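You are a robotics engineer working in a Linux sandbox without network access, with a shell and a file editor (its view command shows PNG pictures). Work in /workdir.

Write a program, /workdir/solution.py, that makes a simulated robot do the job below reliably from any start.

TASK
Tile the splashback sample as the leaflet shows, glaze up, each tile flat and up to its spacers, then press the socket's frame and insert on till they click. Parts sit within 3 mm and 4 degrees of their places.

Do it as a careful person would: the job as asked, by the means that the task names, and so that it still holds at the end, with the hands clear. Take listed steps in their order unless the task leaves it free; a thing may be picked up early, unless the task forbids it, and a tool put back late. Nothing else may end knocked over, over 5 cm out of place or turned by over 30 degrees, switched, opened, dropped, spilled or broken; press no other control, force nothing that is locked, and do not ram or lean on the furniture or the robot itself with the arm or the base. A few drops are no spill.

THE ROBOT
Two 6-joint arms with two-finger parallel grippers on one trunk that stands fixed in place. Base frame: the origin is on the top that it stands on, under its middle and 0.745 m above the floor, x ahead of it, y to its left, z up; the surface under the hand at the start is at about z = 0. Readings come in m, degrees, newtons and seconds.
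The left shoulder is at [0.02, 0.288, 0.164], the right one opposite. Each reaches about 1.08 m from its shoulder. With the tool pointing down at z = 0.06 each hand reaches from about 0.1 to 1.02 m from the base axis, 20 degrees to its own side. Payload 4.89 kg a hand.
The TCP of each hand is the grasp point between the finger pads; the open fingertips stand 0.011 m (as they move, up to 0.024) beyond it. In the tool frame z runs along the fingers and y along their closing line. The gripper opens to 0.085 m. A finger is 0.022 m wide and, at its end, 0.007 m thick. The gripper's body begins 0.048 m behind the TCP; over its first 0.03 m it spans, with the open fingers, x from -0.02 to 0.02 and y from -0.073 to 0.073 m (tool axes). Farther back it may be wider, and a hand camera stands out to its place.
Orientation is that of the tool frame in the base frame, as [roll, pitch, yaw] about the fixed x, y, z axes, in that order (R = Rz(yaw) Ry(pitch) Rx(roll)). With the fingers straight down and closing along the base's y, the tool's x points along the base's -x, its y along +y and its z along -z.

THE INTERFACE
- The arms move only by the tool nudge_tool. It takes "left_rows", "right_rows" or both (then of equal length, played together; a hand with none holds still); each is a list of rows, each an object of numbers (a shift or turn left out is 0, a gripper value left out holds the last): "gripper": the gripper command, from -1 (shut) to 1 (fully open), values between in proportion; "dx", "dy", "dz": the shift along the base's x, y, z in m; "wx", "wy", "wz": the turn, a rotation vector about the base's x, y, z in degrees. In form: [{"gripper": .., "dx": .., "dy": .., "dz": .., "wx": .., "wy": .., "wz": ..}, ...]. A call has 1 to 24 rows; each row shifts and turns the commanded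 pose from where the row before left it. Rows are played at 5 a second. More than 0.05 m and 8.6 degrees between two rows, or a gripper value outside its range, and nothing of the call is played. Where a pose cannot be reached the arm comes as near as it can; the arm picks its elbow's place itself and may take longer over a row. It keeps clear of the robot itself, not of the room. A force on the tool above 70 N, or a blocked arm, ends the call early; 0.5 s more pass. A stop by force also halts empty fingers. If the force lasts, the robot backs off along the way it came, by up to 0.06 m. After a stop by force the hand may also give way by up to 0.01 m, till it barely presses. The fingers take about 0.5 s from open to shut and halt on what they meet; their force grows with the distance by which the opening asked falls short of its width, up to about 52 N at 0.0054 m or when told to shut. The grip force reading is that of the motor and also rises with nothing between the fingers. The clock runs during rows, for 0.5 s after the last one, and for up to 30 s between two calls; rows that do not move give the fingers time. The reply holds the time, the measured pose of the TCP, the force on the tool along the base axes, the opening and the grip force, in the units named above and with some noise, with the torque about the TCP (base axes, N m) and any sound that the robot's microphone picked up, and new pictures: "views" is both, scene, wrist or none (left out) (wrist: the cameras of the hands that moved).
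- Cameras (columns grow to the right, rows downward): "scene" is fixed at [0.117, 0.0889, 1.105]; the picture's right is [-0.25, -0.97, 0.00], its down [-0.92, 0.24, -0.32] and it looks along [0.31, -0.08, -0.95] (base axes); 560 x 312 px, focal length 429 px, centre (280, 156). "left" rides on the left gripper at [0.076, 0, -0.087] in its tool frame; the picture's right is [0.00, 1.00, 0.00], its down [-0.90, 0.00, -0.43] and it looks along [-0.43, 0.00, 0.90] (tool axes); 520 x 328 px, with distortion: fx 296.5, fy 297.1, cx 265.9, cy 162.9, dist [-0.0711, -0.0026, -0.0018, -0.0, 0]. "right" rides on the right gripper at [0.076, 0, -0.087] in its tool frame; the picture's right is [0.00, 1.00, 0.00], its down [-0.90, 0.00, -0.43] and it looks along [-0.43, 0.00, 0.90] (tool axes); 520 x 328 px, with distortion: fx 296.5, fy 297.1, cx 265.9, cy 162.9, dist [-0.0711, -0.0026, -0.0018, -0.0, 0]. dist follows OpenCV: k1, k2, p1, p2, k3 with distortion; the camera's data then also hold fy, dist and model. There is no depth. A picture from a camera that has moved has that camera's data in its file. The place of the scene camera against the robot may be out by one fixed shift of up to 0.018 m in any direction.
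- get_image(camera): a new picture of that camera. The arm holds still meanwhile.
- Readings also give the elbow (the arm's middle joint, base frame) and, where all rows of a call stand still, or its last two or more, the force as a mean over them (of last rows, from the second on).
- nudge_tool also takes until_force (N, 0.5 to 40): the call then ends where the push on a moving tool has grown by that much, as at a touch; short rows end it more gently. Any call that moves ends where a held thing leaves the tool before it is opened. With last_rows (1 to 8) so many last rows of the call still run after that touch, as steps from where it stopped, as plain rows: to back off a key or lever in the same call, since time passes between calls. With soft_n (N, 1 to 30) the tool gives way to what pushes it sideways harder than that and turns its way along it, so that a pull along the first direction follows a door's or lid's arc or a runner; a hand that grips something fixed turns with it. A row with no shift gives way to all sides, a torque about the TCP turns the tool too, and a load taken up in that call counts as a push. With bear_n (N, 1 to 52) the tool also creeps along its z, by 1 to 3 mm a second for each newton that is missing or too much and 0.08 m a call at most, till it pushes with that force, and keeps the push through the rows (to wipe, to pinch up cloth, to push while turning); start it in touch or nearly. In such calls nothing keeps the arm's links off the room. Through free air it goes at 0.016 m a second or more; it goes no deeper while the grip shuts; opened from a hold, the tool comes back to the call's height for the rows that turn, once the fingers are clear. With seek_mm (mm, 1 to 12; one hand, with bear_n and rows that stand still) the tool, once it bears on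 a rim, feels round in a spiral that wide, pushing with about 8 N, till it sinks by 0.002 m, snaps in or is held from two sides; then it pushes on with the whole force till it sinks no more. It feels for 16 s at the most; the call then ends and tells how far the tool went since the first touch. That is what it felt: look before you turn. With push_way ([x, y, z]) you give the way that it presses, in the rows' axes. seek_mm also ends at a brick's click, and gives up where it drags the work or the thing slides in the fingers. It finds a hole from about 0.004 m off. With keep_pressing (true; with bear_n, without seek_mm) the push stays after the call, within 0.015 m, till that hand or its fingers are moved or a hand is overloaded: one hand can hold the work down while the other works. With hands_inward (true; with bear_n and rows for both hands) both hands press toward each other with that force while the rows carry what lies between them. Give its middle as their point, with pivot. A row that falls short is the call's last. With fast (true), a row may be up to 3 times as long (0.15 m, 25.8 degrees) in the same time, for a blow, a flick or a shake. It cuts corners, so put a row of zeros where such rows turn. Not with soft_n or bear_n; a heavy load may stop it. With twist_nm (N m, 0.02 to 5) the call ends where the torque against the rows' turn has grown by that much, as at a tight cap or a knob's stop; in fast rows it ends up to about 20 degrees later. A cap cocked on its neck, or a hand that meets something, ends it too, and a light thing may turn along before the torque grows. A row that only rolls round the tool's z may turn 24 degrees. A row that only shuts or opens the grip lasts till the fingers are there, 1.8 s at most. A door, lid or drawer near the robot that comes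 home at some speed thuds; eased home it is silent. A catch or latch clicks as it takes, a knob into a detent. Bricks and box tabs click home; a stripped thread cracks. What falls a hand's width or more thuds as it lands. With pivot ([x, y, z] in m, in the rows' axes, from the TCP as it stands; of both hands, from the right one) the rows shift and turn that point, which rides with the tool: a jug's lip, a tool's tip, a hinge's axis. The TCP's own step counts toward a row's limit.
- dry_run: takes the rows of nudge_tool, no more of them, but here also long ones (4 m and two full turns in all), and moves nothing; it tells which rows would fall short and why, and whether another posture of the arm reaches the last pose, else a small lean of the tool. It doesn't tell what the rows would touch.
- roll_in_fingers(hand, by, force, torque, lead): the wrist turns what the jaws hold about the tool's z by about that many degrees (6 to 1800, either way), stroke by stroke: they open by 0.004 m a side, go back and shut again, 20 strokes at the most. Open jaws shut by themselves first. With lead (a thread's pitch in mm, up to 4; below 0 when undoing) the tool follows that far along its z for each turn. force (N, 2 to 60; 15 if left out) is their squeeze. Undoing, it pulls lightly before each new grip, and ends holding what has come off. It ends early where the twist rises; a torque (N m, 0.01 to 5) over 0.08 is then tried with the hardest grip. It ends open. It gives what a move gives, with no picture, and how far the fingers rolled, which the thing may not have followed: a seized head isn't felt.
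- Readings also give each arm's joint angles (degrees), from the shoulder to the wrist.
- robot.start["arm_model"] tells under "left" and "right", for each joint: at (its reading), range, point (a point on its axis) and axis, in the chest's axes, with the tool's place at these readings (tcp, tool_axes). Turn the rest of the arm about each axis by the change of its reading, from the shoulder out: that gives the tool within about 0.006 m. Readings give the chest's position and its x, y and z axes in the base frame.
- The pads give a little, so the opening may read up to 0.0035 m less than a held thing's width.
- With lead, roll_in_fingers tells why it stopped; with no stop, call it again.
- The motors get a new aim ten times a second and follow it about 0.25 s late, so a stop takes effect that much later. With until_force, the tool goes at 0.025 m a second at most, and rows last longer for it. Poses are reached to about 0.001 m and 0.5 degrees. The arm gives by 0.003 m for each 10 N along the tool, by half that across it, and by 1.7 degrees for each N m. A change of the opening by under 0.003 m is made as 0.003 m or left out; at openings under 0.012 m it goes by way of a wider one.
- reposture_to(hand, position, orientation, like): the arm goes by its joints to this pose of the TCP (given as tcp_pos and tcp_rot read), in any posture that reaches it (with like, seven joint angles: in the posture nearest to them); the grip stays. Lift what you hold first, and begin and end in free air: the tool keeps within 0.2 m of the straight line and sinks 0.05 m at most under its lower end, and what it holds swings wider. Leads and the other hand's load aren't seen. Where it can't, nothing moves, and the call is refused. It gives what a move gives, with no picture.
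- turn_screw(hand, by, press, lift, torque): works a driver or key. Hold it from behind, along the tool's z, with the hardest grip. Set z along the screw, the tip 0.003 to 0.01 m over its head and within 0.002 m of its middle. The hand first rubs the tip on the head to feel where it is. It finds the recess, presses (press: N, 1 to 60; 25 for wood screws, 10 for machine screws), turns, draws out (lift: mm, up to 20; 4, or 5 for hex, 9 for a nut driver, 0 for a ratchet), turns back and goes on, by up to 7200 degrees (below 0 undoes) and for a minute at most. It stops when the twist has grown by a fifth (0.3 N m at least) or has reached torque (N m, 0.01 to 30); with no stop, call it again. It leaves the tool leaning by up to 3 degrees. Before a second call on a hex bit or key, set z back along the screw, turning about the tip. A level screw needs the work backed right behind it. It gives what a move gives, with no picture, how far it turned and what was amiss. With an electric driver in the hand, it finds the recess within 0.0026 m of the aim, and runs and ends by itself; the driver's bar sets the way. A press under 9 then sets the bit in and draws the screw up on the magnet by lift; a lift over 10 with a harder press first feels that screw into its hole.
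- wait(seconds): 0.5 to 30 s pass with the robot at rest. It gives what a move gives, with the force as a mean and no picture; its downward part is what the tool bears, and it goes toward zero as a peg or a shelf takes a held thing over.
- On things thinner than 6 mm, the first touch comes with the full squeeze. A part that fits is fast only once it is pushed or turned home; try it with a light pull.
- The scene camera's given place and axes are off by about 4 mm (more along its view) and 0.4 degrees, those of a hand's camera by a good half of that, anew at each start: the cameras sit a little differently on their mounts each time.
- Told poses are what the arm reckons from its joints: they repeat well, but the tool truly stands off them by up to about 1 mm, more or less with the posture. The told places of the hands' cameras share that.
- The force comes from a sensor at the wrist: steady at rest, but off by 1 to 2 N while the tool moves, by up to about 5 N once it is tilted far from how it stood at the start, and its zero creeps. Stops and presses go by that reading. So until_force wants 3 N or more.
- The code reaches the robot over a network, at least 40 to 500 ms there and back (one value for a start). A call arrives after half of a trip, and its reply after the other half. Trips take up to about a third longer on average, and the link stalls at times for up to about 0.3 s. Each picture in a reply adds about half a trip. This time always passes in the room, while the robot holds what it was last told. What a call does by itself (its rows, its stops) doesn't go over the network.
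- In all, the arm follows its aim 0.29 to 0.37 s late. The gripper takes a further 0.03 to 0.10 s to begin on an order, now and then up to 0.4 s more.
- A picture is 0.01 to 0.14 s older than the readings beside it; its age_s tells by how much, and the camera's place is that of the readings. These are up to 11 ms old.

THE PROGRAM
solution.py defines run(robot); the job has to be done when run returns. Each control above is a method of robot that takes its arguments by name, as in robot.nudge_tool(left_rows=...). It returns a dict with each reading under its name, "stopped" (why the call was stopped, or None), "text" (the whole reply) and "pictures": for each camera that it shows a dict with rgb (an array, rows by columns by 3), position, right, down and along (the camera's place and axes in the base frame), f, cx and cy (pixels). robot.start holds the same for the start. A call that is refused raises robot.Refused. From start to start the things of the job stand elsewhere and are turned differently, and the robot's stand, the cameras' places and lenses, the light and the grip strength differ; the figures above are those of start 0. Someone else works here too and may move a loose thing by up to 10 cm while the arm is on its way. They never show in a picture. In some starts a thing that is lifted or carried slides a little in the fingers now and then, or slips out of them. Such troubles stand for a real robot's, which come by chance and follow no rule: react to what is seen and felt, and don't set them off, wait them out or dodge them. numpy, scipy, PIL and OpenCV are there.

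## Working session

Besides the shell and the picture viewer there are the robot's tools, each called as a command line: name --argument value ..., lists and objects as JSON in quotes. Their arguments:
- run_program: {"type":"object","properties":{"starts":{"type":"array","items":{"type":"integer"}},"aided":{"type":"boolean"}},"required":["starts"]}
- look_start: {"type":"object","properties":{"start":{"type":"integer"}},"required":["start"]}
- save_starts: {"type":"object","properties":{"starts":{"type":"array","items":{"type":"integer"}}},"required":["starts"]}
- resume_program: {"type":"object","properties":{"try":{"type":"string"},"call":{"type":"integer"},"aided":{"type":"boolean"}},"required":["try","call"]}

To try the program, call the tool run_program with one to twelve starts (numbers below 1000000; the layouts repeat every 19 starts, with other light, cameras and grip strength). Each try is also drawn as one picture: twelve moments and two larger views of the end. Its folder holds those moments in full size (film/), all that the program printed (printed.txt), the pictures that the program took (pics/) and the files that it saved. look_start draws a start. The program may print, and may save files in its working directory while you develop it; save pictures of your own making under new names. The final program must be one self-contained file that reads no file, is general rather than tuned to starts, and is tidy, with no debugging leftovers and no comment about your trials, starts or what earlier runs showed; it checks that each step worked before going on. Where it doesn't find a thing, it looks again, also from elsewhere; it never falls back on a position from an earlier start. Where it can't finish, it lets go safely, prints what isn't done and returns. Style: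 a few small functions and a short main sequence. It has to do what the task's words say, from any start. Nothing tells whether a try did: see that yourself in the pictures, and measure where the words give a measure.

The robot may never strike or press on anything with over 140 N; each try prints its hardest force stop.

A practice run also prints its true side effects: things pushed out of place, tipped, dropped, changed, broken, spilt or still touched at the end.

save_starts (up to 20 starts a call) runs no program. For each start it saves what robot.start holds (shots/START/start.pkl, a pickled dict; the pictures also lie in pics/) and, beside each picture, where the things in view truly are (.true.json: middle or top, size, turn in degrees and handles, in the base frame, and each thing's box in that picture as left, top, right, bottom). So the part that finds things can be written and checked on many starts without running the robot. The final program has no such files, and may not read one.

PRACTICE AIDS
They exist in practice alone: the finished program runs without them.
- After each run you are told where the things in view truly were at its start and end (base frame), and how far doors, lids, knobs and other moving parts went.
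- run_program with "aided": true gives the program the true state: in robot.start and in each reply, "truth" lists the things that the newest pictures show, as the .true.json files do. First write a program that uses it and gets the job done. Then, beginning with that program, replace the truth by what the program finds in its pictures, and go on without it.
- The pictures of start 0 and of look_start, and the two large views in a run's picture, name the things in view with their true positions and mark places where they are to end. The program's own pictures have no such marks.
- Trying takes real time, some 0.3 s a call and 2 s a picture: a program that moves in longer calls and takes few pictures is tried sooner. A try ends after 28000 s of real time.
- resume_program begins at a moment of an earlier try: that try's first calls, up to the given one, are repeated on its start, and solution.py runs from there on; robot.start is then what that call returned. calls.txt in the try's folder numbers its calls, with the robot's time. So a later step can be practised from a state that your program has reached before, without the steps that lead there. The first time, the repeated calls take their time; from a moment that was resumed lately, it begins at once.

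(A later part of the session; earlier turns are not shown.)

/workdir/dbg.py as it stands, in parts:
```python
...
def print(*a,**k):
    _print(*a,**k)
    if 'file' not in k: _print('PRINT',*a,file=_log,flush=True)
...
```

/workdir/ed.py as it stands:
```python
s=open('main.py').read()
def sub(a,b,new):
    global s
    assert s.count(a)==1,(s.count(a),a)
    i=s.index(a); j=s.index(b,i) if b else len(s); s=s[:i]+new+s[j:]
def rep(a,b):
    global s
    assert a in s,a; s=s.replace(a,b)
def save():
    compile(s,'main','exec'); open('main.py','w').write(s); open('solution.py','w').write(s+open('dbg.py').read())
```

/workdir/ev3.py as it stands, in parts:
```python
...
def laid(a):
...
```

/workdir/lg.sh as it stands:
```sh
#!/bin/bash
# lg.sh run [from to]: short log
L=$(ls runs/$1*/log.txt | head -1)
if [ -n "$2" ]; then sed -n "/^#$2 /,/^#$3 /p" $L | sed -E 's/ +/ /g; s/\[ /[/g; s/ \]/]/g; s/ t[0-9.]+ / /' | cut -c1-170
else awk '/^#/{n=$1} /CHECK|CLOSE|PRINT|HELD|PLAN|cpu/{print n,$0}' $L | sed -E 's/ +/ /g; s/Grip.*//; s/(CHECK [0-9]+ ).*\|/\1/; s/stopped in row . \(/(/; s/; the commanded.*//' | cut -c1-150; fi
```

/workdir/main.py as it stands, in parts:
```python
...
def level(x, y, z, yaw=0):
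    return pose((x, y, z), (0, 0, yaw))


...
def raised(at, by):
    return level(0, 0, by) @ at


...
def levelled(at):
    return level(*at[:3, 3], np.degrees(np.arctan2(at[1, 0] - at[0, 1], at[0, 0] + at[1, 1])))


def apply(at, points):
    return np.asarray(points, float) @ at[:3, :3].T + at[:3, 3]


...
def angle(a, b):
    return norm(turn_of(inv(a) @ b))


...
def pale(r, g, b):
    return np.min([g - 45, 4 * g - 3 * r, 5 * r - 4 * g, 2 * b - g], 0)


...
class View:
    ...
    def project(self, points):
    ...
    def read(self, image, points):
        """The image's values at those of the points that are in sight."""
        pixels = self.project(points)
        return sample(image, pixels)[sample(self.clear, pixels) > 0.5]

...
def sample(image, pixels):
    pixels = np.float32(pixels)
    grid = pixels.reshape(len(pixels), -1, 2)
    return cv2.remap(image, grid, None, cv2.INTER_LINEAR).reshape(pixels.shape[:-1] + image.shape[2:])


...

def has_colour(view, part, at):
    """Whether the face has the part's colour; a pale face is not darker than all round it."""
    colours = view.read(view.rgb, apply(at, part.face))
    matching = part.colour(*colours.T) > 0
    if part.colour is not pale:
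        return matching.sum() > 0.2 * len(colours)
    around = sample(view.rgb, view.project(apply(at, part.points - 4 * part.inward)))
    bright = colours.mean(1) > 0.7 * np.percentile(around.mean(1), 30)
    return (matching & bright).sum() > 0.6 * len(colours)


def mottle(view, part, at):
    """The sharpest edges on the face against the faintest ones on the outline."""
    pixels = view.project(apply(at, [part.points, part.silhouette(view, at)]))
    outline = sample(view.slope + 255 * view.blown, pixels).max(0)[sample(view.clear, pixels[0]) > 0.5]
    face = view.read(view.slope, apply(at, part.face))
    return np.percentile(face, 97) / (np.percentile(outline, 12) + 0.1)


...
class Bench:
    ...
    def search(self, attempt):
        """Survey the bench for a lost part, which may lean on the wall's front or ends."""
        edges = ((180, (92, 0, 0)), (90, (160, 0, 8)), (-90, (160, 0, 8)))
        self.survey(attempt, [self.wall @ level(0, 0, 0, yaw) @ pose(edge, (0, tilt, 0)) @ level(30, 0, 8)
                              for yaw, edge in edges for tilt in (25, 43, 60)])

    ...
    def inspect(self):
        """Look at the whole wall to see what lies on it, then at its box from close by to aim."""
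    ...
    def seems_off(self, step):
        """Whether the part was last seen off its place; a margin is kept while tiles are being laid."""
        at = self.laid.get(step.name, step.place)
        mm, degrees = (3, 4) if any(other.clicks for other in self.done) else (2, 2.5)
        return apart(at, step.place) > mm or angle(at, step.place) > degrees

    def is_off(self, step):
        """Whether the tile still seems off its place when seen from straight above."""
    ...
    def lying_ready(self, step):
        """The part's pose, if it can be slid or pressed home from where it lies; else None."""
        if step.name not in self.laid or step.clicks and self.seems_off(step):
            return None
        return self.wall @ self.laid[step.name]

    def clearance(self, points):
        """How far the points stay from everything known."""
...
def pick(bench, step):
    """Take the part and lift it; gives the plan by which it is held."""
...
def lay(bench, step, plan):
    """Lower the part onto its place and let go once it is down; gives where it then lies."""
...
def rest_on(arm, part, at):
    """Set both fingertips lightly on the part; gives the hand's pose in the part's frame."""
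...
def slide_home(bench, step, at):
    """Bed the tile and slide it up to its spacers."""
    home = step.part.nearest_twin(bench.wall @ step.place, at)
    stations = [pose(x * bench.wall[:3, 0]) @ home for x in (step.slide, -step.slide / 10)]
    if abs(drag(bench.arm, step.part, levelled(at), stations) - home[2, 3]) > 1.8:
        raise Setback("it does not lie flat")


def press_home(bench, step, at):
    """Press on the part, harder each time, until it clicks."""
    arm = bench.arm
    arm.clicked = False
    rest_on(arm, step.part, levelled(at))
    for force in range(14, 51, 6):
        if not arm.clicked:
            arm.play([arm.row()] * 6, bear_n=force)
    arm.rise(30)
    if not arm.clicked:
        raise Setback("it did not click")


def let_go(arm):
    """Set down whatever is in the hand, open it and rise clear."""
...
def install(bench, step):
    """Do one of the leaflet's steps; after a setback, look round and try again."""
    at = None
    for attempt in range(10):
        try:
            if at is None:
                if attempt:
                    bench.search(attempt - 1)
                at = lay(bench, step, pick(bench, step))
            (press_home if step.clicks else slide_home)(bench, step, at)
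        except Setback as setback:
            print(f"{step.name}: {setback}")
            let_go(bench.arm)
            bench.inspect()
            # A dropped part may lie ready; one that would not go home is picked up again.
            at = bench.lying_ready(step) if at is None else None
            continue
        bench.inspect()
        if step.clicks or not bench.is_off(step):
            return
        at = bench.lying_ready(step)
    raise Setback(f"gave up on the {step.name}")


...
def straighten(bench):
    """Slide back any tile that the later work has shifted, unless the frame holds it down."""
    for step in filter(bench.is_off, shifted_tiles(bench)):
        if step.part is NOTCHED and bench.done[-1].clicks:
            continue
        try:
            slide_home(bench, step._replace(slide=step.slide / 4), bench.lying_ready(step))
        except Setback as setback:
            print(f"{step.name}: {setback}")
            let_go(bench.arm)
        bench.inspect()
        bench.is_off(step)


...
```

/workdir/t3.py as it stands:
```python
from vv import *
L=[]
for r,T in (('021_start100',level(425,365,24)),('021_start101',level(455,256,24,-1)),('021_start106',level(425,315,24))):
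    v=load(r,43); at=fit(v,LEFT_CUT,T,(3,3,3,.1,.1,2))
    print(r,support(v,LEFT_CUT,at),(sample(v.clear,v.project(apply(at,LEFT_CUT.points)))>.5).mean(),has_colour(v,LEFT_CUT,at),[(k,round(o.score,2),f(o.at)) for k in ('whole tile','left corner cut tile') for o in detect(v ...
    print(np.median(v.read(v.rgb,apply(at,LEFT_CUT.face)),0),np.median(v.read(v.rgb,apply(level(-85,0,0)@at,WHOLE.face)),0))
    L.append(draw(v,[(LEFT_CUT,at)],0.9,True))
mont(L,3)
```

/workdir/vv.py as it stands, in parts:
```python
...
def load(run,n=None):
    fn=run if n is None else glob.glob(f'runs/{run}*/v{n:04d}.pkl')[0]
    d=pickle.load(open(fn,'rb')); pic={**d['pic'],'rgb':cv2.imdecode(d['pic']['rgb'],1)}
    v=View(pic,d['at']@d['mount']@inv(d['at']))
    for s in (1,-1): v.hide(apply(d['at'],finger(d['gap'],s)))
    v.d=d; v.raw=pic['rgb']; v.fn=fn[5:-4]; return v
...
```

View /workdir/v/a.png

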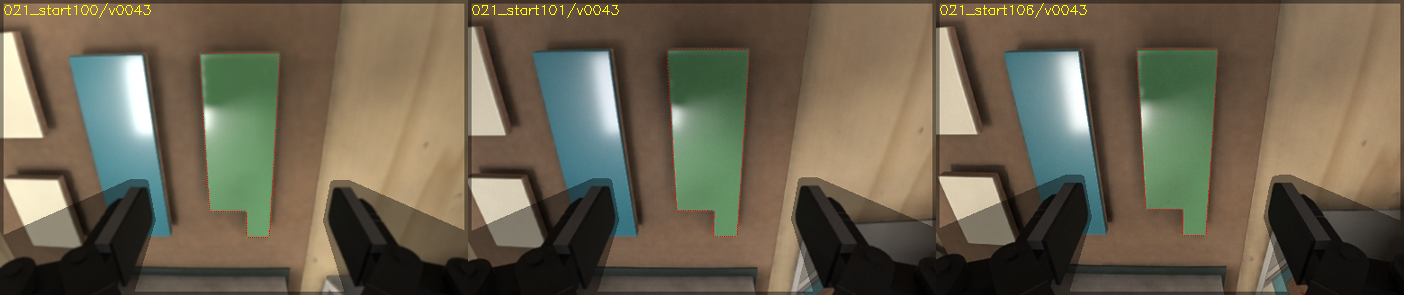

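```bash
cd /workdir && ./lg.sh 021_start105 436 446 | cut -c1-140; python3 - <<'EOF'
from ed import *
sub("def has_colour(","def mottle",'''def has_colour(view, part, at):
    """Whether the face has the part's colour, glare aside; a pale one is no darker than all round it."""
    colours = view.read(view.rgb, apply(at, part.face)).T
    if part.colour is pale:
        around = sample(view.rgb, view.project(apply(at, part.points - 4 * part.inward)))
        bright = colours.mean(0) > 0.7 * np.percentile(around.mean(1), 30)
        return np.sum(bright & (pale(*colours) > 0)) > 0.6 * len(bright)
    own, other = part.colour(*colours), (teal if part.colour is green else green)(*colours)
    return np.sum(own > other.clip(0)) > max(0.2 * len(own), np.sum(other > own.clip(0)))


''')
rep('''        """The part's pose, if it can be slid or pressed home from where it lies; else None."""
        if step.name not in self.laid or step.clicks and self.seems_off(step):
            return None
        return self.wall @ self.laid[step.name]
''','''        """The part's pose, if it can be slid or pressed home from where it lies; else None."""
        at = self.laid.get(step.name)
        if at is None or angle(at, step.place) > 6 or step.clicks and self.seems_off(step):
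            return None
        return self.wall @ at
''')
rep('''    rest_on(arm, step.part, levelled(at))
    for force''','''    seat = (bench.wall @ step.place)[2, 3]
    rest_on(arm, step.part, raised(levelled(at), seat + 2 - at[2, 3]))
    for force''')
rep('''    at = None
    for attempt in range(10):
        try:
            if at is None:
                if attempt:
                    bench.search(attempt - 1)
                at = lay(bench, step, pick(bench, step))
            (press_home if step.clicks else slide_home)(bench, step, at)
        except Setback as setback:
            print(f"{step.name}: {setback}")
            let_go(bench.arm)
            bench.inspect()
            # A dropped part may lie ready; one that would not go home is picked up again.
            at = bench.lying_ready(step) if at is None else None
            continue
        bench.inspect()
        if step.clicks or not bench.is_off(step):
            return
        at = bench.lying_ready(step)
''','''    at, pushes = None, 0
    for attempt in range(12):
        try:
            if at is None:
                pushes = 0
                if attempt:
                    bench.search(attempt - 1)
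                at = lay(bench, step, pick(bench, step))
            pushes += 1
            (press_home if step.clicks else slide_home)(bench, step, at)
            bench.inspect()
            if step.clicks or not bench.is_off(step):
                return
        except Setback as setback:
            print(f"{step.name}: {setback}")
            let_go(bench.arm)
            bench.inspect()
        # A part that lies ready is pushed home; if that fails twice, it is picked up again.
        at = bench.lying_ready(step) if pushes < 2 else None
''')
rep("slide_home(bench, step._replace(slide=step.slide / 4), bench.lying_ready(step))","slide_home(bench, step._replace(slide=step.slide / 4), bench.wall @ bench.laid[step.name])")
save()
EOF
export OMP_NUM_THREADS=1; python3 t3.py | grep -v '^\['; python3 st4.py | grep -v "HALF\|half\|socket\|FRAME\|INSERT"
```

```text
#436 dry r every row is in reach
 PLAN right ('socket insert', 0, 0) 0.8 36.5 65 at 180.5 -156.4 32.4 / -10.8 -13.1 106.9
#437 dry r every row is in reach
#438 go<go_over<approach<pick r3 [157.5 -161.9 123.3] [-179. 14.4 -162.1] F [-0.7 0.2 0.5] g 85.1 0.1 
#439 get_image look<approach<pick
#440 jaws<pick r2 [157.5 -161.9 123.3] [-179. 14.5 -162.1] F [-0.8 0.4 0.4] g 65.3 0.0 
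#441 go<pick r2 [165.9 -163.2 91.6] [178.6 14.5 -162.2] F [-1. 0.6 0.7] g 65.3 0.0 
#442 feel<pick r7 {'until_force': 6} [173.3 -159.9 61.7] [178.6 14.5 -162.2] F [-1.2 0.5 0.4] g 65.3 0.0 
#443 get_image look<pick
 see pick<install INSERT 0.99 at 180.1 -156.6 32.9 / -8.8 -14.2 107.6
#444 go<settle<pick r2 [173.8 -158.8 58.5] [179. 14.2 -162.1] F [-1. 0.5 0.2] g 65.3 0.0 
#445 feel<pick r8 {'until_force': 5} [173.8 -158.8 57.3] [179. 14.2 -162.1] F [-0.9 0.5 0.4] g 65.3 0.0 
PRINT socket insert: the fingers did not get round it
#446 jaws<let_go r2 [173.9 -159. 56.4] [179. 14.2 -161.6] F [-0.7 0.8 0.5] g 70.0 0.1 
021_start100 0.9728459282414988 1.0 True [('whole tile', np.float64(0.87), '340.6 365.0 24.4 / 0.0 0.0 -0.0'), ('left corner cut tile', np.float64(0.91), '425.3 364.9 24.0 / 0.0 -0.0 0.1')]
021_start101 0.9902389747500419 1.0 True [('whole tile', np.float64(0.87), '370.1 258.2 25.2 / 0.0 0.0 -1.3'), ('left corner cut tile', np.float64(0.93), '454.7 256.4 24.2 / -0.0 0.0 -1.2')]
021_start106 0.9911972322389484 1.0 True [('whole tile', np.float64(0.87), '339.9 315.2 23.5 / 0.0 0.0 0.2'), ('left corner cut tile', np.float64(0.93), '424.8 315.4 23.6 / -0.0 -0.0 0.3')]
whole tile T 89 [0.87 0.91 0.91 0.92 0.98] F pass 6 old 50 [0.8  0.75 0.65 0.62 0.61 0.59 0.58 0.58]
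right corner cut tile T 111 [0.76 0.82 0.84 0.93 1.  ] F pass 44 old 52 [0.94 0.93 0.92 0.92 0.91 0.9  0.89 0.81]
notched tile T 122 [0.75 0.76 0.81 0.85 0.98] F pass 0 old 0 []
left corner cut tile T 100 [0.79 0.85 0.92 0.95 1.  ] F pass 43 old 52 [0.94 0.92 0.92 0.91 0.9  0.89 0.81 0.78]
('pick', 'LEFT_CUT', np.True_) 27 [0.87 0.9  0.95 0.99 0.99 0.99 0.99]
('pick', 'NOTCHED', np.True_) 36 [0.71 0.71 0.71 0.74 0.8  0.8  0.81]
('pick', 'RIGHT_CUT', np.True_) 27 [0.89 0.98 0.98 0.98 0.98 0.99 0.99]
('pick', 'WHOLE', np.True_) 23 [0.75 0.87 0.93 0.93 0.93 0.94 0.94]
```

```bash
cd /workdir && grep -E "^#44[4-7] " runs/021_start105/log.txt | cut -c1-420; sed -n '444,447p' runs/021_start105/calls.txt | cut -c1-500; grep -h "did not get round" -B1 runs/01[6-9]*/log.txt runs/02*/log.txt | grep feel | cut -c1-260
```

```text
#444 t767.6 go<settle<pick r2  [ 173.8 -158.8   58.5] [ 179.    14.2 -162.1] F [-1.   0.5  0.2] g 65.3 0.0  
#445 t769.9 feel<pick r8 {'until_force': 5} [ 173.8 -158.8   57.3] [ 179.    14.2 -162.1] F [-0.9  0.5  0.4] g 65.3 0.0  
#446 t771.3 jaws<let_go r2  [ 173.9 -159.    56.4] [ 179.    14.2 -161.6] F [-0.7  0.8  0.5] g 70.0 0.1  
#447 t773.9 rise<let_go r9  [ 173.7 -158.8  220.6] [ 179.    14.2 -161.6] F [-1.1  0.4 -0.3] g 70.0 0.0  
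444 767.6 s nudge_tool
445 769.9 s nudge_tool
446 771.3 s nudge_tool
447 773.9 s nudge_tool
#193 t362.2 feel<pick r9 {'until_force': 5} [ 426.5 -210.2   41.2] [-169.     0.1  -97.5] F [ 2.  -1.1  1.7] g 53.9 0.1 STOP row 9 (right hand): touch the 
#445 t769.9 feel<pick r8 {'until_force': 5} [ 173.8 -158.8   57.3] [ 179.    14.2 -162.1] F [-0.9  0.5  0.4] g 65.3 0.0  
```

```bash
cd /workdir && ls runs/021_start100 | grep -v pkl; cat > chk.py <<'EOF'
from vv import *
import re
NOM={'left corner cut tile':[(0,76.5)],'right corner cut tile':[(0,-76.5)],'notched tile':[(-53,0)],'whole tile':[(53,0)],'half tile':[(x,y) for x in(53,-53) for y in(115,-115)],'socket frame':[(-24.5,0)],'socket insert':[(-24.5,0)]}
for run in sys.argv[1:]:
  for lg in sorted(glob.glob(f'runs/{run}*/log.txt')):
    txt=open(lg).read(); n=int(re.findall(r'#(\d+) get_image look<inspect',txt)[-2]); T=pickle.load(open(lg[:-7]+f'v{n:04d}.pkl','rb'))['truth']
    P=[(t['name'],np.array(t['centre'])*1000,t['tilt']) for t in T if t['name'] in NOM]
    w=[t for t in T if t['name']=='sample wall block'][0]; best=None
    for dy in np.arange(-.5,.51,.1):
        W=inv(level(*np.array(w['centre'])*1000,w['yaw']+90+dy)); e=[min(norm(apply(W,c)[:2]-q) for q in NOM[k]) for k,c,_ in P]
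        if best is None or sum(e)<sum(best): best=e
    i=np.argmax(best); print(lg[5:-8],len(P),'parts, worst %.1f'%best[i],P[i][0],'tilt',max(p[2] for p in P),'z',sorted({round(p[1][2]) for p in P}))
EOF
python3 chk.py 020; cat main.py dbg.py > solution.py
```

```text
calls.txt
film
film.png
log.txt
pics
printed.txt
solution.py
020_start0 10 parts, worst 1.4 half tile tilt 0 z [60, 63, 69]
020_start3 10 parts, worst 1.8 half tile tilt 0 z [60, 63, 69]
020_start40 10 parts, worst 1.5 half tile tilt 0 z [60, 63, 69]
020_start42 10 parts, worst 1.1 left corner cut tile tilt 0 z [60, 63, 69]
020_start51 10 parts, worst 1.4 half tile tilt 0 z [60, 63, 69]
020_start55 10 parts, worst 1.4 half tile tilt 0 z [60, 63, 69]
```

run_program --starts '[102,108,109,110,111,112,113,114,115,116]' --aided true

```text
start 102: the program ran to its end; ended at 848 s after 445 calls; force stops 0; side effects: none; picture: runs/022_start102/film.png
truly, at the start (base frame, m): sample wall block middle [0.428, 0.06, 0.04], turned -90.0 degrees; left corner cut tile middle [0.475, 0.365, 0.02], turned -90.0 degrees; right corner cut tile middle [0.475, -0.245, 0.02], turned -90.0 degrees; whole tile middle [0.39, 0.365, 0.02], turned -90.0 degrees; notched tile middle [0.39, -0.245, 0.02], turned -90.0 degrees; half tile middle [0.305, 0.42, 0.02], turned -90.0 degrees; half tile middle [0.305, 0.31, 0.02], turned -90.0 degrees; half tile middle [0.305, -0.19, 0.02], turned -90.0 degrees; half tile middle [0.305, -0.3, 0.02], turned -90.0 degrees; socket frame middle [0.219, 0.134, 0.012], turned 12.0 degrees; socket insert middle [0.182, -0.048, 0.015], turned -46.0 degrees; splashback leaflet middle [0.648, 0.067, 0.133], turned -89.0 degrees; tiling kit board middle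 [0.385, 0.06, 0.016], turned -90.0 degrees
truly, at the end (base frame, m): sample wall block middle [0.428, 0.06, 0.04], turned -90.0 degrees; left corner cut tile middle [0.428, 0.136, 0.06], turned -90.0 degrees; right corner cut tile middle [0.428, -0.016, 0.06], turned -90.0 degrees; whole tile middle [0.481, 0.06, 0.06], turned -90.0 degrees; notched tile middle [0.375, 0.061, 0.06], turned -90.0 degrees; half tile middle [0.376, 0.175, 0.06], turned -90.0 degrees; half tile middle [0.481, 0.175, 0.06], turned -90.0 degrees; half tile middle [0.481, -0.055, 0.06], turned -90.0 degrees; half tile middle [0.376, -0.054, 0.06], turned -90.0 degrees; socket frame middle [0.404, 0.06, 0.069], turned 90.0 degrees; socket insert middle [0.404, 0.06, 0.063], turned -90.0 degrees; tiling kit board middle [0.385, 0.06, 0.016], turned -90.0 degrees; splashback leaflet middle [0.648, 0.067, 0.133], turned -89.0 degrees
The sample is tiled and the socket is on.

start 108: the program ran to its end; ended at 767 s after 455 calls; force stops 0; side effects: none; picture: runs/022_start108/film.png
truly, at the start (base frame, m): sample wall block middle [0.428, 0.11, 0.04], turned -90.0 degrees; left corner cut tile middle [0.475, 0.415, 0.02], turned -90.0 degrees; right corner cut tile middle [0.475, -0.195, 0.02], turned -90.0 degrees; whole tile middle [0.39, 0.415, 0.02], turned -90.0 degrees; notched tile middle [0.39, -0.195, 0.02], turned -90.0 degrees; half tile middle [0.305, 0.47, 0.02], turned -90.0 degrees; half tile middle [0.305, 0.36, 0.02], turned -90.0 degrees; half tile middle [0.305, -0.14, 0.02], turned -90.0 degrees; half tile middle [0.305, -0.25, 0.02], turned -90.0 degrees; socket frame middle [0.222, 0.163, 0.013], turned 87.0 degrees; socket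 insert middle [0.181, -0.055, 0.015], turned 54.0 degrees; splashback leaflet middle [0.647, 0.142, 0.133], turned -90.0 degrees; tiling kit board middle [0.385, 0.11, 0.016], turned -90.0 degrees
truly, at the end (base frame, m): sample wall block middle [0.428, 0.11, 0.04], turned -90.0 degrees; left corner cut tile middle [0.428, 0.187, 0.06], turned -91.0 degrees; right corner cut tile middle [0.428, 0.033, 0.06], turned -90.0 degrees; whole tile middle [0.481, 0.11, 0.06], turned -90.0 degrees; notched tile middle [0.376, 0.11, 0.06], turned -90.0 degrees; half tile middle [0.376, 0.224, 0.06], turned -90.0 degrees; half tile middle [0.48, 0.224, 0.06], turned -91.0 degrees; half tile middle [0.481, -0.005, 0.06], turned -90.0 degrees; half tile middle [0.376, -0.003, 0.06], turned -90.0 degrees; socket frame middle [0.404, 0.11, 0.069], turned 0.0 degrees; socket insert middle [0.404, 0.11, 0.063], turned 90.0 degrees; tiling kit board middle [0.385, 0.11, 0.016], turned -90.0 degrees; splashback leaflet middle [0.647, 0.142, 0.133], turned -90.0 degrees
The sample is tiled and the socket is on.

start 109: the program ran to its end; ended at 1145 s after 529 calls; force stops 0; side effects: none; picture: runs/022_start109/film.png
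truly, at the start (base frame, m): sample wall block middle [0.413, 0.049, 0.04], turned -92.0 degrees; left corner cut tile middle [0.468, 0.353, 0.02], turned -92.0 degrees; right corner cut tile middle [0.452, -0.257, 0.02], turned -92.0 degrees; whole tile middle [0.383, 0.355, 0.02], turned -92.0 degrees; notched tile middle [0.367, -0.255, 0.02], turned -92.0 degrees; half tile middle [0.299, 0.412, 0.02], turned -92.0 degrees; half tile middle [0.296, 0.302, 0.02], turned -92.0 degrees; half tile middle [0.283, -0.197, 0.02], turned -92.0 degrees; half tile middle [0.28, -0.307, 0.02], turned -92.0 degrees; socket frame middle [0.175, 0.247, 0.01], turned 126.0 degrees; socket insert middle [0.248, -0.073, 0.024], turned -169.0 degrees; splashback leaflet middle [0.649, 0.058, 0.133], turned -91.0 degrees; tiling kit board middle [0.37, 0.05, 0.016], turned -92.0 degrees
truly, at the end (base frame, m): sample wall block middle [0.413, 0.049, 0.04], turned -92.0 degrees; left corner cut tile middle [0.415, 0.126, 0.06], turned -92.0 degrees; right corner cut tile middle [0.411, -0.027, 0.06], turned -91.0 degrees; whole tile middle [0.466, 0.048, 0.06], turned -92.0 degrees; notched tile middle [0.361, 0.049, 0.06], turned -91.0 degrees; half tile middle [0.364, 0.165, 0.06], turned -92.0 degrees; half tile middle [0.468, 0.162, 0.06], turned -92.0 degrees; half tile middle [0.462, -0.067, 0.06], turned -92.0 degrees; half tile middle [0.358, -0.063, 0.06], turned -92.0 degrees; socket frame middle [0.389, 0.05, 0.069], turned 178.0 degrees; socket insert middle [0.389, 0.05, 0.063], turned -92.0 degrees; tiling kit board middle [0.37, 0.05, 0.016], turned -92.0 degrees; splashback leaflet middle [0.649, 0.058, 0.133], turned -91.0 degrees
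back right half tile: stopped in row 7 (right hand): the held thing left the tool; the commanded pose is now the measured one
front right half tile: stopped in row 8 (left hand): the held thing left the tool; the commanded pose is now the measured one
The sample is tiled and the socket is on.

start 110: the program ran to its end; ended at 885 s after 454 calls; force stops 0; side effects: none; picture: runs/022_start110/film.png
truly, at the start (base frame, m): sample wall block middle [0.406, 0.043, 0.04], turned -91.0 degrees; left corner cut tile middle [0.456, 0.347, 0.02], turned -91.0 degrees; right corner cut tile middle [0.449, -0.263, 0.02], turned -91.0 degrees; whole tile middle [0.371, 0.348, 0.02], turned -91.0 degrees; notched tile middle [0.364, -0.262, 0.02], turned -91.0 degrees; half tile middle [0.285, 0.294, 0.02], turned -91.0 degrees; half tile middle [0.28, -0.206, 0.02], turned -91.0 degrees; half tile middle [0.279, -0.316, 0.02], turned -91.0 degrees; socket frame middle [0.227, 0.183, 0.014], turned -58.0 degrees; socket insert middle [0.184, -0.028, 0.019], turned -174.0 degrees; splashback leaflet middle [0.648, 0.073, 0.133], turned -89.0 degrees; tiling kit board middle [0.363, 0.043, 0.016], turned -91.0 degrees
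truly, at the end (base frame, m): sample wall block middle [0.406, 0.043, 0.04], turned -91.0 degrees; left corner cut tile middle [0.407, 0.118, 0.06], turned -91.0 degrees; right corner cut tile middle [0.405, -0.034, 0.06], turned -90.0 degrees; whole tile middle [0.458, 0.041, 0.06], turned -91.0 degrees; notched tile middle [0.353, 0.044, 0.06], turned -91.0 degrees; half tile middle [0.355, 0.158, 0.06], turned -90.0 degrees; half tile middle [0.459, 0.156, 0.06], turned -91.0 degrees; half tile middle [0.457, -0.073, 0.06], turned -91.0 degrees; half tile middle [0.352, -0.072, 0.06], turned -91.0 degrees; socket frame middle [0.382, 0.043, 0.069], turned -1.0 degrees; socket insert middle [0.382, 0.043, 0.063], turned -91.0 degrees; tiling kit board middle [0.363, 0.043, 0.016], turned -91.0 degrees; splashback leaflet middle [0.648, 0.073, 0.133], turned -89.0 degrees
The sample is tiled and the socket is on.

start 111: the program ran to its end; ended at 722 s after 450 calls; force stops 0; side effects: none; picture: runs/022_start111/film.png
truly, at the start (base frame, m): sample wall block middle [0.424, 0.107, 0.04], turned -90.0 degrees; left corner cut tile middle [0.472, 0.412, 0.02], turned -90.0 degrees; right corner cut tile middle [0.469, -0.198, 0.02], turned -90.0 degrees; whole tile middle [0.387, 0.412, 0.02], turned -90.0 degrees; notched tile middle [0.384, -0.198, 0.02], turned -90.0 degrees; half tile middle [0.302, 0.468, 0.02], turned -90.0 degrees; half tile middle [0.302, 0.358, 0.02], turned -90.0 degrees; half tile middle [0.3, -0.142, 0.02], turned -90.0 degrees; half tile middle [0.299, -0.252, 0.02], turned -90.0 degrees; socket frame middle [0.23, 0.227, 0.014], turned 0.0 degrees; socket insert middle [0.204, -0.03, 0.02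], turned -165.0 degrees; splashback leaflet middle [0.643, 0.11, 0.133], turned -90.0 degrees; tiling kit board middle [0.381, 0.107, 0.016], turned -90.0 degrees
truly, at the end (base frame, m): sample wall block middle [0.424, 0.107, 0.04], turned -90.0 degrees; left corner cut tile middle [0.424, 0.184, 0.06], turned -90.0 degrees; right corner cut tile middle [0.424, 0.03, 0.06], turned -90.0 degrees; whole tile middle [0.477, 0.107, 0.06], turned -91.0 degrees; notched tile middle [0.371, 0.108, 0.06], turned -90.0 degrees; half tile middle [0.372, 0.222, 0.06], turned -90.0 degrees; half tile middle [0.477, 0.222, 0.06], turned -90.0 degrees; half tile middle [0.476, -0.008, 0.06], turned -90.0 degrees; half tile middle [0.371, -0.007, 0.06], turned -90.0 degrees; socket frame middle [0.4, 0.107, 0.069], turned 90.0 degrees; socket insert middle [0.4, 0.107, 0.063], turned 89.0 degrees; tiling kit board middle [0.381, 0.107, 0.016], turned -90.0 degrees; splashback leaflet middle [0.643, 0.11, 0.133], turned -90.0 degrees
The sample is tiled and the socket is on.

start 112: the program ran to its end; ended at 978 s after 567 calls; force stops 0; side effects: none; picture: runs/022_start112/film.png
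truly, at the start (base frame, m): sample wall block middle [0.428, 0.11, 0.04], turned -90.0 degrees; left corner cut tile middle [0.475, 0.415, 0.02], turned -90.0 degrees; right corner cut tile middle [0.475, -0.195, 0.02], turned -90.0 degrees; whole tile middle [0.39, 0.415, 0.02], turned -90.0 degrees; notched tile middle [0.39, -0.195, 0.02], turned -90.0 degrees; half tile middle [0.305, 0.47, 0.02], turned -90.0 degrees; half tile middle [0.305, 0.36, 0.02], turned -90.0 degrees; half tile middle [0.305, -0.14, 0.02], turned -90.0 degrees; half tile middle [0.305, -0.25, 0.02], turned -90.0 degrees; socket frame middle [0.117, 0.005, 0.005], turned -100.0 degrees; socket insert middle [0.25, 0.182, 0.024], turned -29.0 degrees; splashback leaflet middle [0.653, 0.085, 0.133], turned -90.0 degrees; tiling kit board middle [0.385, 0.11, 0.016], turned -90.0 degrees
truly, at the end (base frame, m): sample wall block middle [0.428, 0.11, 0.04], turned -90.0 degrees; left corner cut tile middle [0.428, 0.186, 0.06], turned -90.0 degrees; right corner cut tile middle [0.428, 0.034, 0.06], turned -90.0 degrees; whole tile middle [0.481, 0.111, 0.06], turned -90.0 degrees; notched tile middle [0.375, 0.111, 0.06], turned -90.0 degrees; half tile middle [0.376, 0.224, 0.06], turned -90.0 degrees; half tile middle [0.481, 0.226, 0.06], turned -90.0 degrees; half tile middle [0.481, -0.005, 0.06], turned -89.0 degrees; half tile middle [0.376, -0.004, 0.06], turned -90.0 degrees; socket frame middle [0.404, 0.11, 0.069], turned 180.0 degrees; socket insert middle [0.404, 0.11, 0.063], turned -90.0 degrees; tiling kit board middle [0.385, 0.11, 0.016], turned -90.0 degrees; splashback leaflet middle [0.653, 0.085, 0.133], turned -90.0 degrees
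notched tile: stopped in row 8 (right hand): the held thing left the tool; the commanded pose is now the measured one
back right half tile: it does not go down into its place
socket frame: stopped in row 4 (right hand): the held thing left the tool; the commanded pose is now the measured one
The sample is tiled and the socket is on.

start 113: the program ran to its end; ended at 829 s after 434 calls; force stops 0; side effects: none; picture: runs/022_start113/film.png
truly, at the start (base frame, m): sample wall block middle [0.419, 0.054, 0.04], turned -91.0 degrees; left corner cut tile middle [0.471, 0.358, 0.02], turned -91.0 degrees; right corner cut tile middle [0.462, -0.252, 0.02], turned -91.0 degrees; whole tile middle [0.386, 0.36, 0.02], turned -91.0 degrees; notched tile middle [0.377, -0.25, 0.02], turned -91.0 degrees; half tile middle [0.302, 0.416, 0.02], turned -91.0 degrees; half tile middle [0.3, 0.306, 0.02], turned -91.0 degrees; half tile middle [0.292, -0.194, 0.02], turned -91.0 degrees; half tile middle [0.291, -0.304, 0.02], turned -91.0 degrees; socket frame middle [0.221, 0.172, 0.014], turned 60.0 degrees; socket insert middle [0.194, -0.038, 0.015], turned 179.0 degrees; splashback leaflet middle [0.65, 0.048, 0.133], turned -91.0 degrees; tiling kit board middle [0.376, 0.055, 0.016], turned -91.0 degrees
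truly, at the end (base frame, m): sample wall block middle [0.42, 0.054, 0.04], turned -91.0 degrees; left corner cut tile middle [0.421, 0.13, 0.06], turned -91.0 degrees; right corner cut tile middle [0.418, -0.022, 0.06], turned -91.0 degrees; whole tile middle [0.472, 0.053, 0.06], turned -91.0 degrees; notched tile middle [0.367, 0.053, 0.06], turned -91.0 degrees; half tile middle [0.369, 0.17, 0.06], turned -91.0 degrees; half tile middle [0.47, -0.061, 0.06], turned -91.0 degrees; half tile middle [0.365, -0.059, 0.06], turned -91.0 degrees; socket frame middle [0.395, 0.054, 0.069], turned -1.0 degrees; socket insert middle [0.395, 0.054, 0.063], turned 89.0 degrees; tiling kit board middle [0.376, 0.055, 0.016], turned -91.0 degrees; splashback leaflet middle [0.65, 0.048, 0.133], turned -91.0 degrees
The sample is tiled and the socket is on.

start 114: the program ran to its end; ended at 759 s after 458 calls; force stops 0; side effects: none; picture: runs/022_start114/film.png
truly, at the start (base frame, m): sample wall block middle [0.428, 0.06, 0.04], turned -90.0 degrees; left corner cut tile middle [0.475, 0.365, 0.02], turned -90.0 degrees; right corner cut tile middle [0.475, -0.245, 0.02], turned -90.0 degrees; whole tile middle [0.39, 0.365, 0.02], turned -90.0 degrees; notched tile middle [0.39, -0.245, 0.02], turned -90.0 degrees; half tile middle [0.305, 0.42, 0.02], turned -90.0 degrees; half tile middle [0.305, 0.31, 0.02], turned -90.0 degrees; half tile middle [0.305, -0.19, 0.02], turned -90.0 degrees; half tile middle [0.305, -0.3, 0.02], turned -90.0 degrees; socket frame middle [0.256, 0.134, 0.014], turned -80.0 degrees; socket insert middle [0.211, -0.074, 0.019], turned -92.0 degrees; splashback leaflet middle [0.649, 0.097, 0.133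], turned -89.0 degrees; tiling kit board middle [0.385, 0.06, 0.016], turned -90.0 degrees
truly, at the end (base frame, m): sample wall block middle [0.428, 0.06, 0.04], turned -90.0 degrees; left corner cut tile middle [0.429, 0.137, 0.06], turned -90.0 degrees; right corner cut tile middle [0.428, -0.017, 0.06], turned -90.0 degrees; whole tile middle [0.481, 0.06, 0.06], turned -90.0 degrees; notched tile middle [0.376, 0.06, 0.06], turned -90.0 degrees; half tile middle [0.376, 0.176, 0.06], turned -90.0 degrees; half tile middle [0.481, 0.174, 0.06], turned -90.0 degrees; half tile middle [0.481, -0.054, 0.06], turned -90.0 degrees; half tile middle [0.376, -0.054, 0.06], turned -90.0 degrees; socket frame middle [0.404, 0.06, 0.069], turned 0.0 degrees; socket insert middle [0.404, 0.06, 0.063], turned -89.0 degrees; tiling kit board middle [0.385, 0.06, 0.016], turned -90.0 degrees; splashback leaflet middle [0.649, 0.097, 0.133], turned -89.0 degrees
The sample is tiled and the socket is on.

start 115: the program ran to its end; ended at 801 s after 444 calls; force stops 0; side effects: none; picture: runs/022_start115/film.png
truly, at the start (base frame, m): sample wall block middle [0.428, 0.06, 0.04], turned -90.0 degrees; left corner cut tile middle [0.475, 0.365, 0.02], turned -90.0 degrees; right corner cut tile middle [0.475, -0.245, 0.02], turned -90.0 degrees; whole tile middle [0.39, 0.365, 0.02], turned -90.0 degrees; notched tile middle [0.39, -0.245, 0.02], turned -90.0 degrees; half tile middle [0.305, 0.42, 0.02], turned -90.0 degrees; half tile middle [0.305, 0.31, 0.02], turned -90.0 degrees; half tile middle [0.305, -0.19, 0.02], turned -90.0 degrees; half tile middle [0.305, -0.3, 0.02], turned -90.0 degrees; socket frame middle [0.197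, -0.138, 0.011], turned 51.0 degrees; socket insert middle [0.208, 0.113, 0.019], turned 175.0 degrees; splashback leaflet middle [0.647, 0.043, 0.133], turned -90.0 degrees; tiling kit board middle [0.385, 0.06, 0.016], turned -90.0 degrees
truly, at the end (base frame, m): sample wall block middle [0.428, 0.06, 0.04], turned -90.0 degrees; left corner cut tile middle [0.428, 0.137, 0.06], turned -90.0 degrees; right corner cut tile middle [0.428, -0.017, 0.06], turned -90.0 degrees; whole tile middle [0.481, 0.06, 0.06], turned -90.0 degrees; notched tile middle [0.376, 0.06, 0.06], turned -90.0 degrees; half tile middle [0.376, 0.174, 0.06], turned -90.0 degrees; half tile middle [0.481, 0.174, 0.06], turned -90.0 degrees; half tile middle [0.481, -0.053, 0.06], turned -90.0 degrees; half tile middle [0.376, -0.054, 0.06], turned -90.0 degrees; socket frame middle [0.404, 0.06, 0.069], turned 0.0 degrees; socket insert middle [0.404, 0.06, 0.063], turned -90.0 degrees; tiling kit board middle [0.385, 0.06, 0.016], turned -90.0 degrees; splashback leaflet middle [0.647, 0.043, 0.133], turned -90.0 degrees
The sample is tiled and the socket is on.

start 116: the program ran to its end; ended at 779 s after 459 calls; force stops 0; side effects: none; picture: runs/022_start116/film.png
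truly, at the start (base frame, m): sample wall block middle [0.395, -0.034, 0.04], turned -87.0 degrees; left corner cut tile middle [0.428, 0.272, 0.02], turned -87.0 degrees; right corner cut tile middle [0.456, -0.337, 0.02], turned -87.0 degrees; whole tile middle [0.343, 0.269, 0.02], turned -87.0 degrees; notched tile middle [0.371, -0.341, 0.02], turned -87.0 degrees; half tile middle [0.256, 0.32, 0.02], turned -87.0 degrees; half tile middle [0.261, 0.21, 0.02], turned -87.0 degrees; half tile middle [0.284, -0.29, 0.02], turned -87.0 degrees; half tile middle [0.289, -0.4, 0.02], turned -87.0 degrees; socket frame middle [0.144, 0.223, 0.01], turned 63.0 degrees; socket insert middle [0.223, 0.124, 0.024], turned -178.0 degrees; splashback leaflet middle [0.643, -0.04, 0.133], turned -90.0 degrees; tiling kit board middle [0.352, -0.036, 0.016], turned -87.0 degrees
truly, at the end (base frame, m): sample wall block middle [0.395, -0.034, 0.04], turned -87.0 degrees; left corner cut tile middle [0.392, 0.042, 0.06], turned -88.0 degrees; right corner cut tile middle [0.399, -0.111, 0.06], turned -87.0 degrees; whole tile middle [0.448, -0.032, 0.06], turned -87.0 degrees; notched tile middle [0.343, -0.038, 0.06], turned -87.0 degrees; half tile middle [0.338, 0.078, 0.06], turned -88.0 degrees; half tile middle [0.442, 0.083, 0.06], turned -88.0 degrees; half tile middle [0.453, -0.147, 0.06], turned -87.0 degrees; half tile middle [0.348, -0.151, 0.06], turned -88.0 degrees; socket frame middle [0.371, -0.035, 0.069], turned 3.0 degrees; socket insert middle [0.371, -0.035, 0.063], turned -87.0 degrees; tiling kit board middle [0.352, -0.036, 0.016], turned -87.0 degrees; splashback leaflet middle [0.643, -0.04, 0.133], turned -90.0 degrees
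The sample is tiled and the socket is on.
```

```bash
cd /workdir; ls; wc -l main.py; python3 chk.py 022
```

```text
chk.py
col.py
crop.py
dbg.py
drops.py
ds.pkl
ds.py
ed.py
ev.py
ev2.py
ev3.py
fp.py
inj.py
lg.sh
lib0.py
main.py
main_014.py
main_016.py
main_020.py
mh.py
ml.py
mont.py
pics
runs
shots
slips.py
solution.py
st.pkl
st.py
st2.py
st3.py
st4.py
st5.py
start0
t1.py
t2.py
t3.py
t4.py
t5.py
t6.py
t7.py
t8.py
t9.py
tops.py
tri.py
v
vis0.py
vis1.py
vv.py
why.py
996 main.py
022_start102 10 parts, worst 1.4 half tile tilt 0 z [60, 63, 69]
022_start108 10 parts, worst 2.2 half tile tilt 0 z [60, 63, 69]
022_start109 10 parts, worst 1.9 half tile tilt 0 z [60, 63, 69]
022_start110 10 parts, worst 2.0 half tile tilt 0 z [60, 63, 69]
022_start111 10 parts, worst 0.9 half tile tilt 0 z [60, 63, 69]
022_start112 10 parts, worst 1.4 half tile tilt 0 z [60, 63, 69]
022_start113 10 parts, worst 1.9 notched tile tilt 0 z [60, 63, 69]
022_start114 10 parts, worst 1.5 half tile tilt 0 z [60, 63, 69]
022_start115 10 parts, worst 2.0 half tile tilt 0 z [60, 63, 69]
022_start116 10 parts, worst 1.9 notched tile tilt 0 z [60, 63, 69]
```

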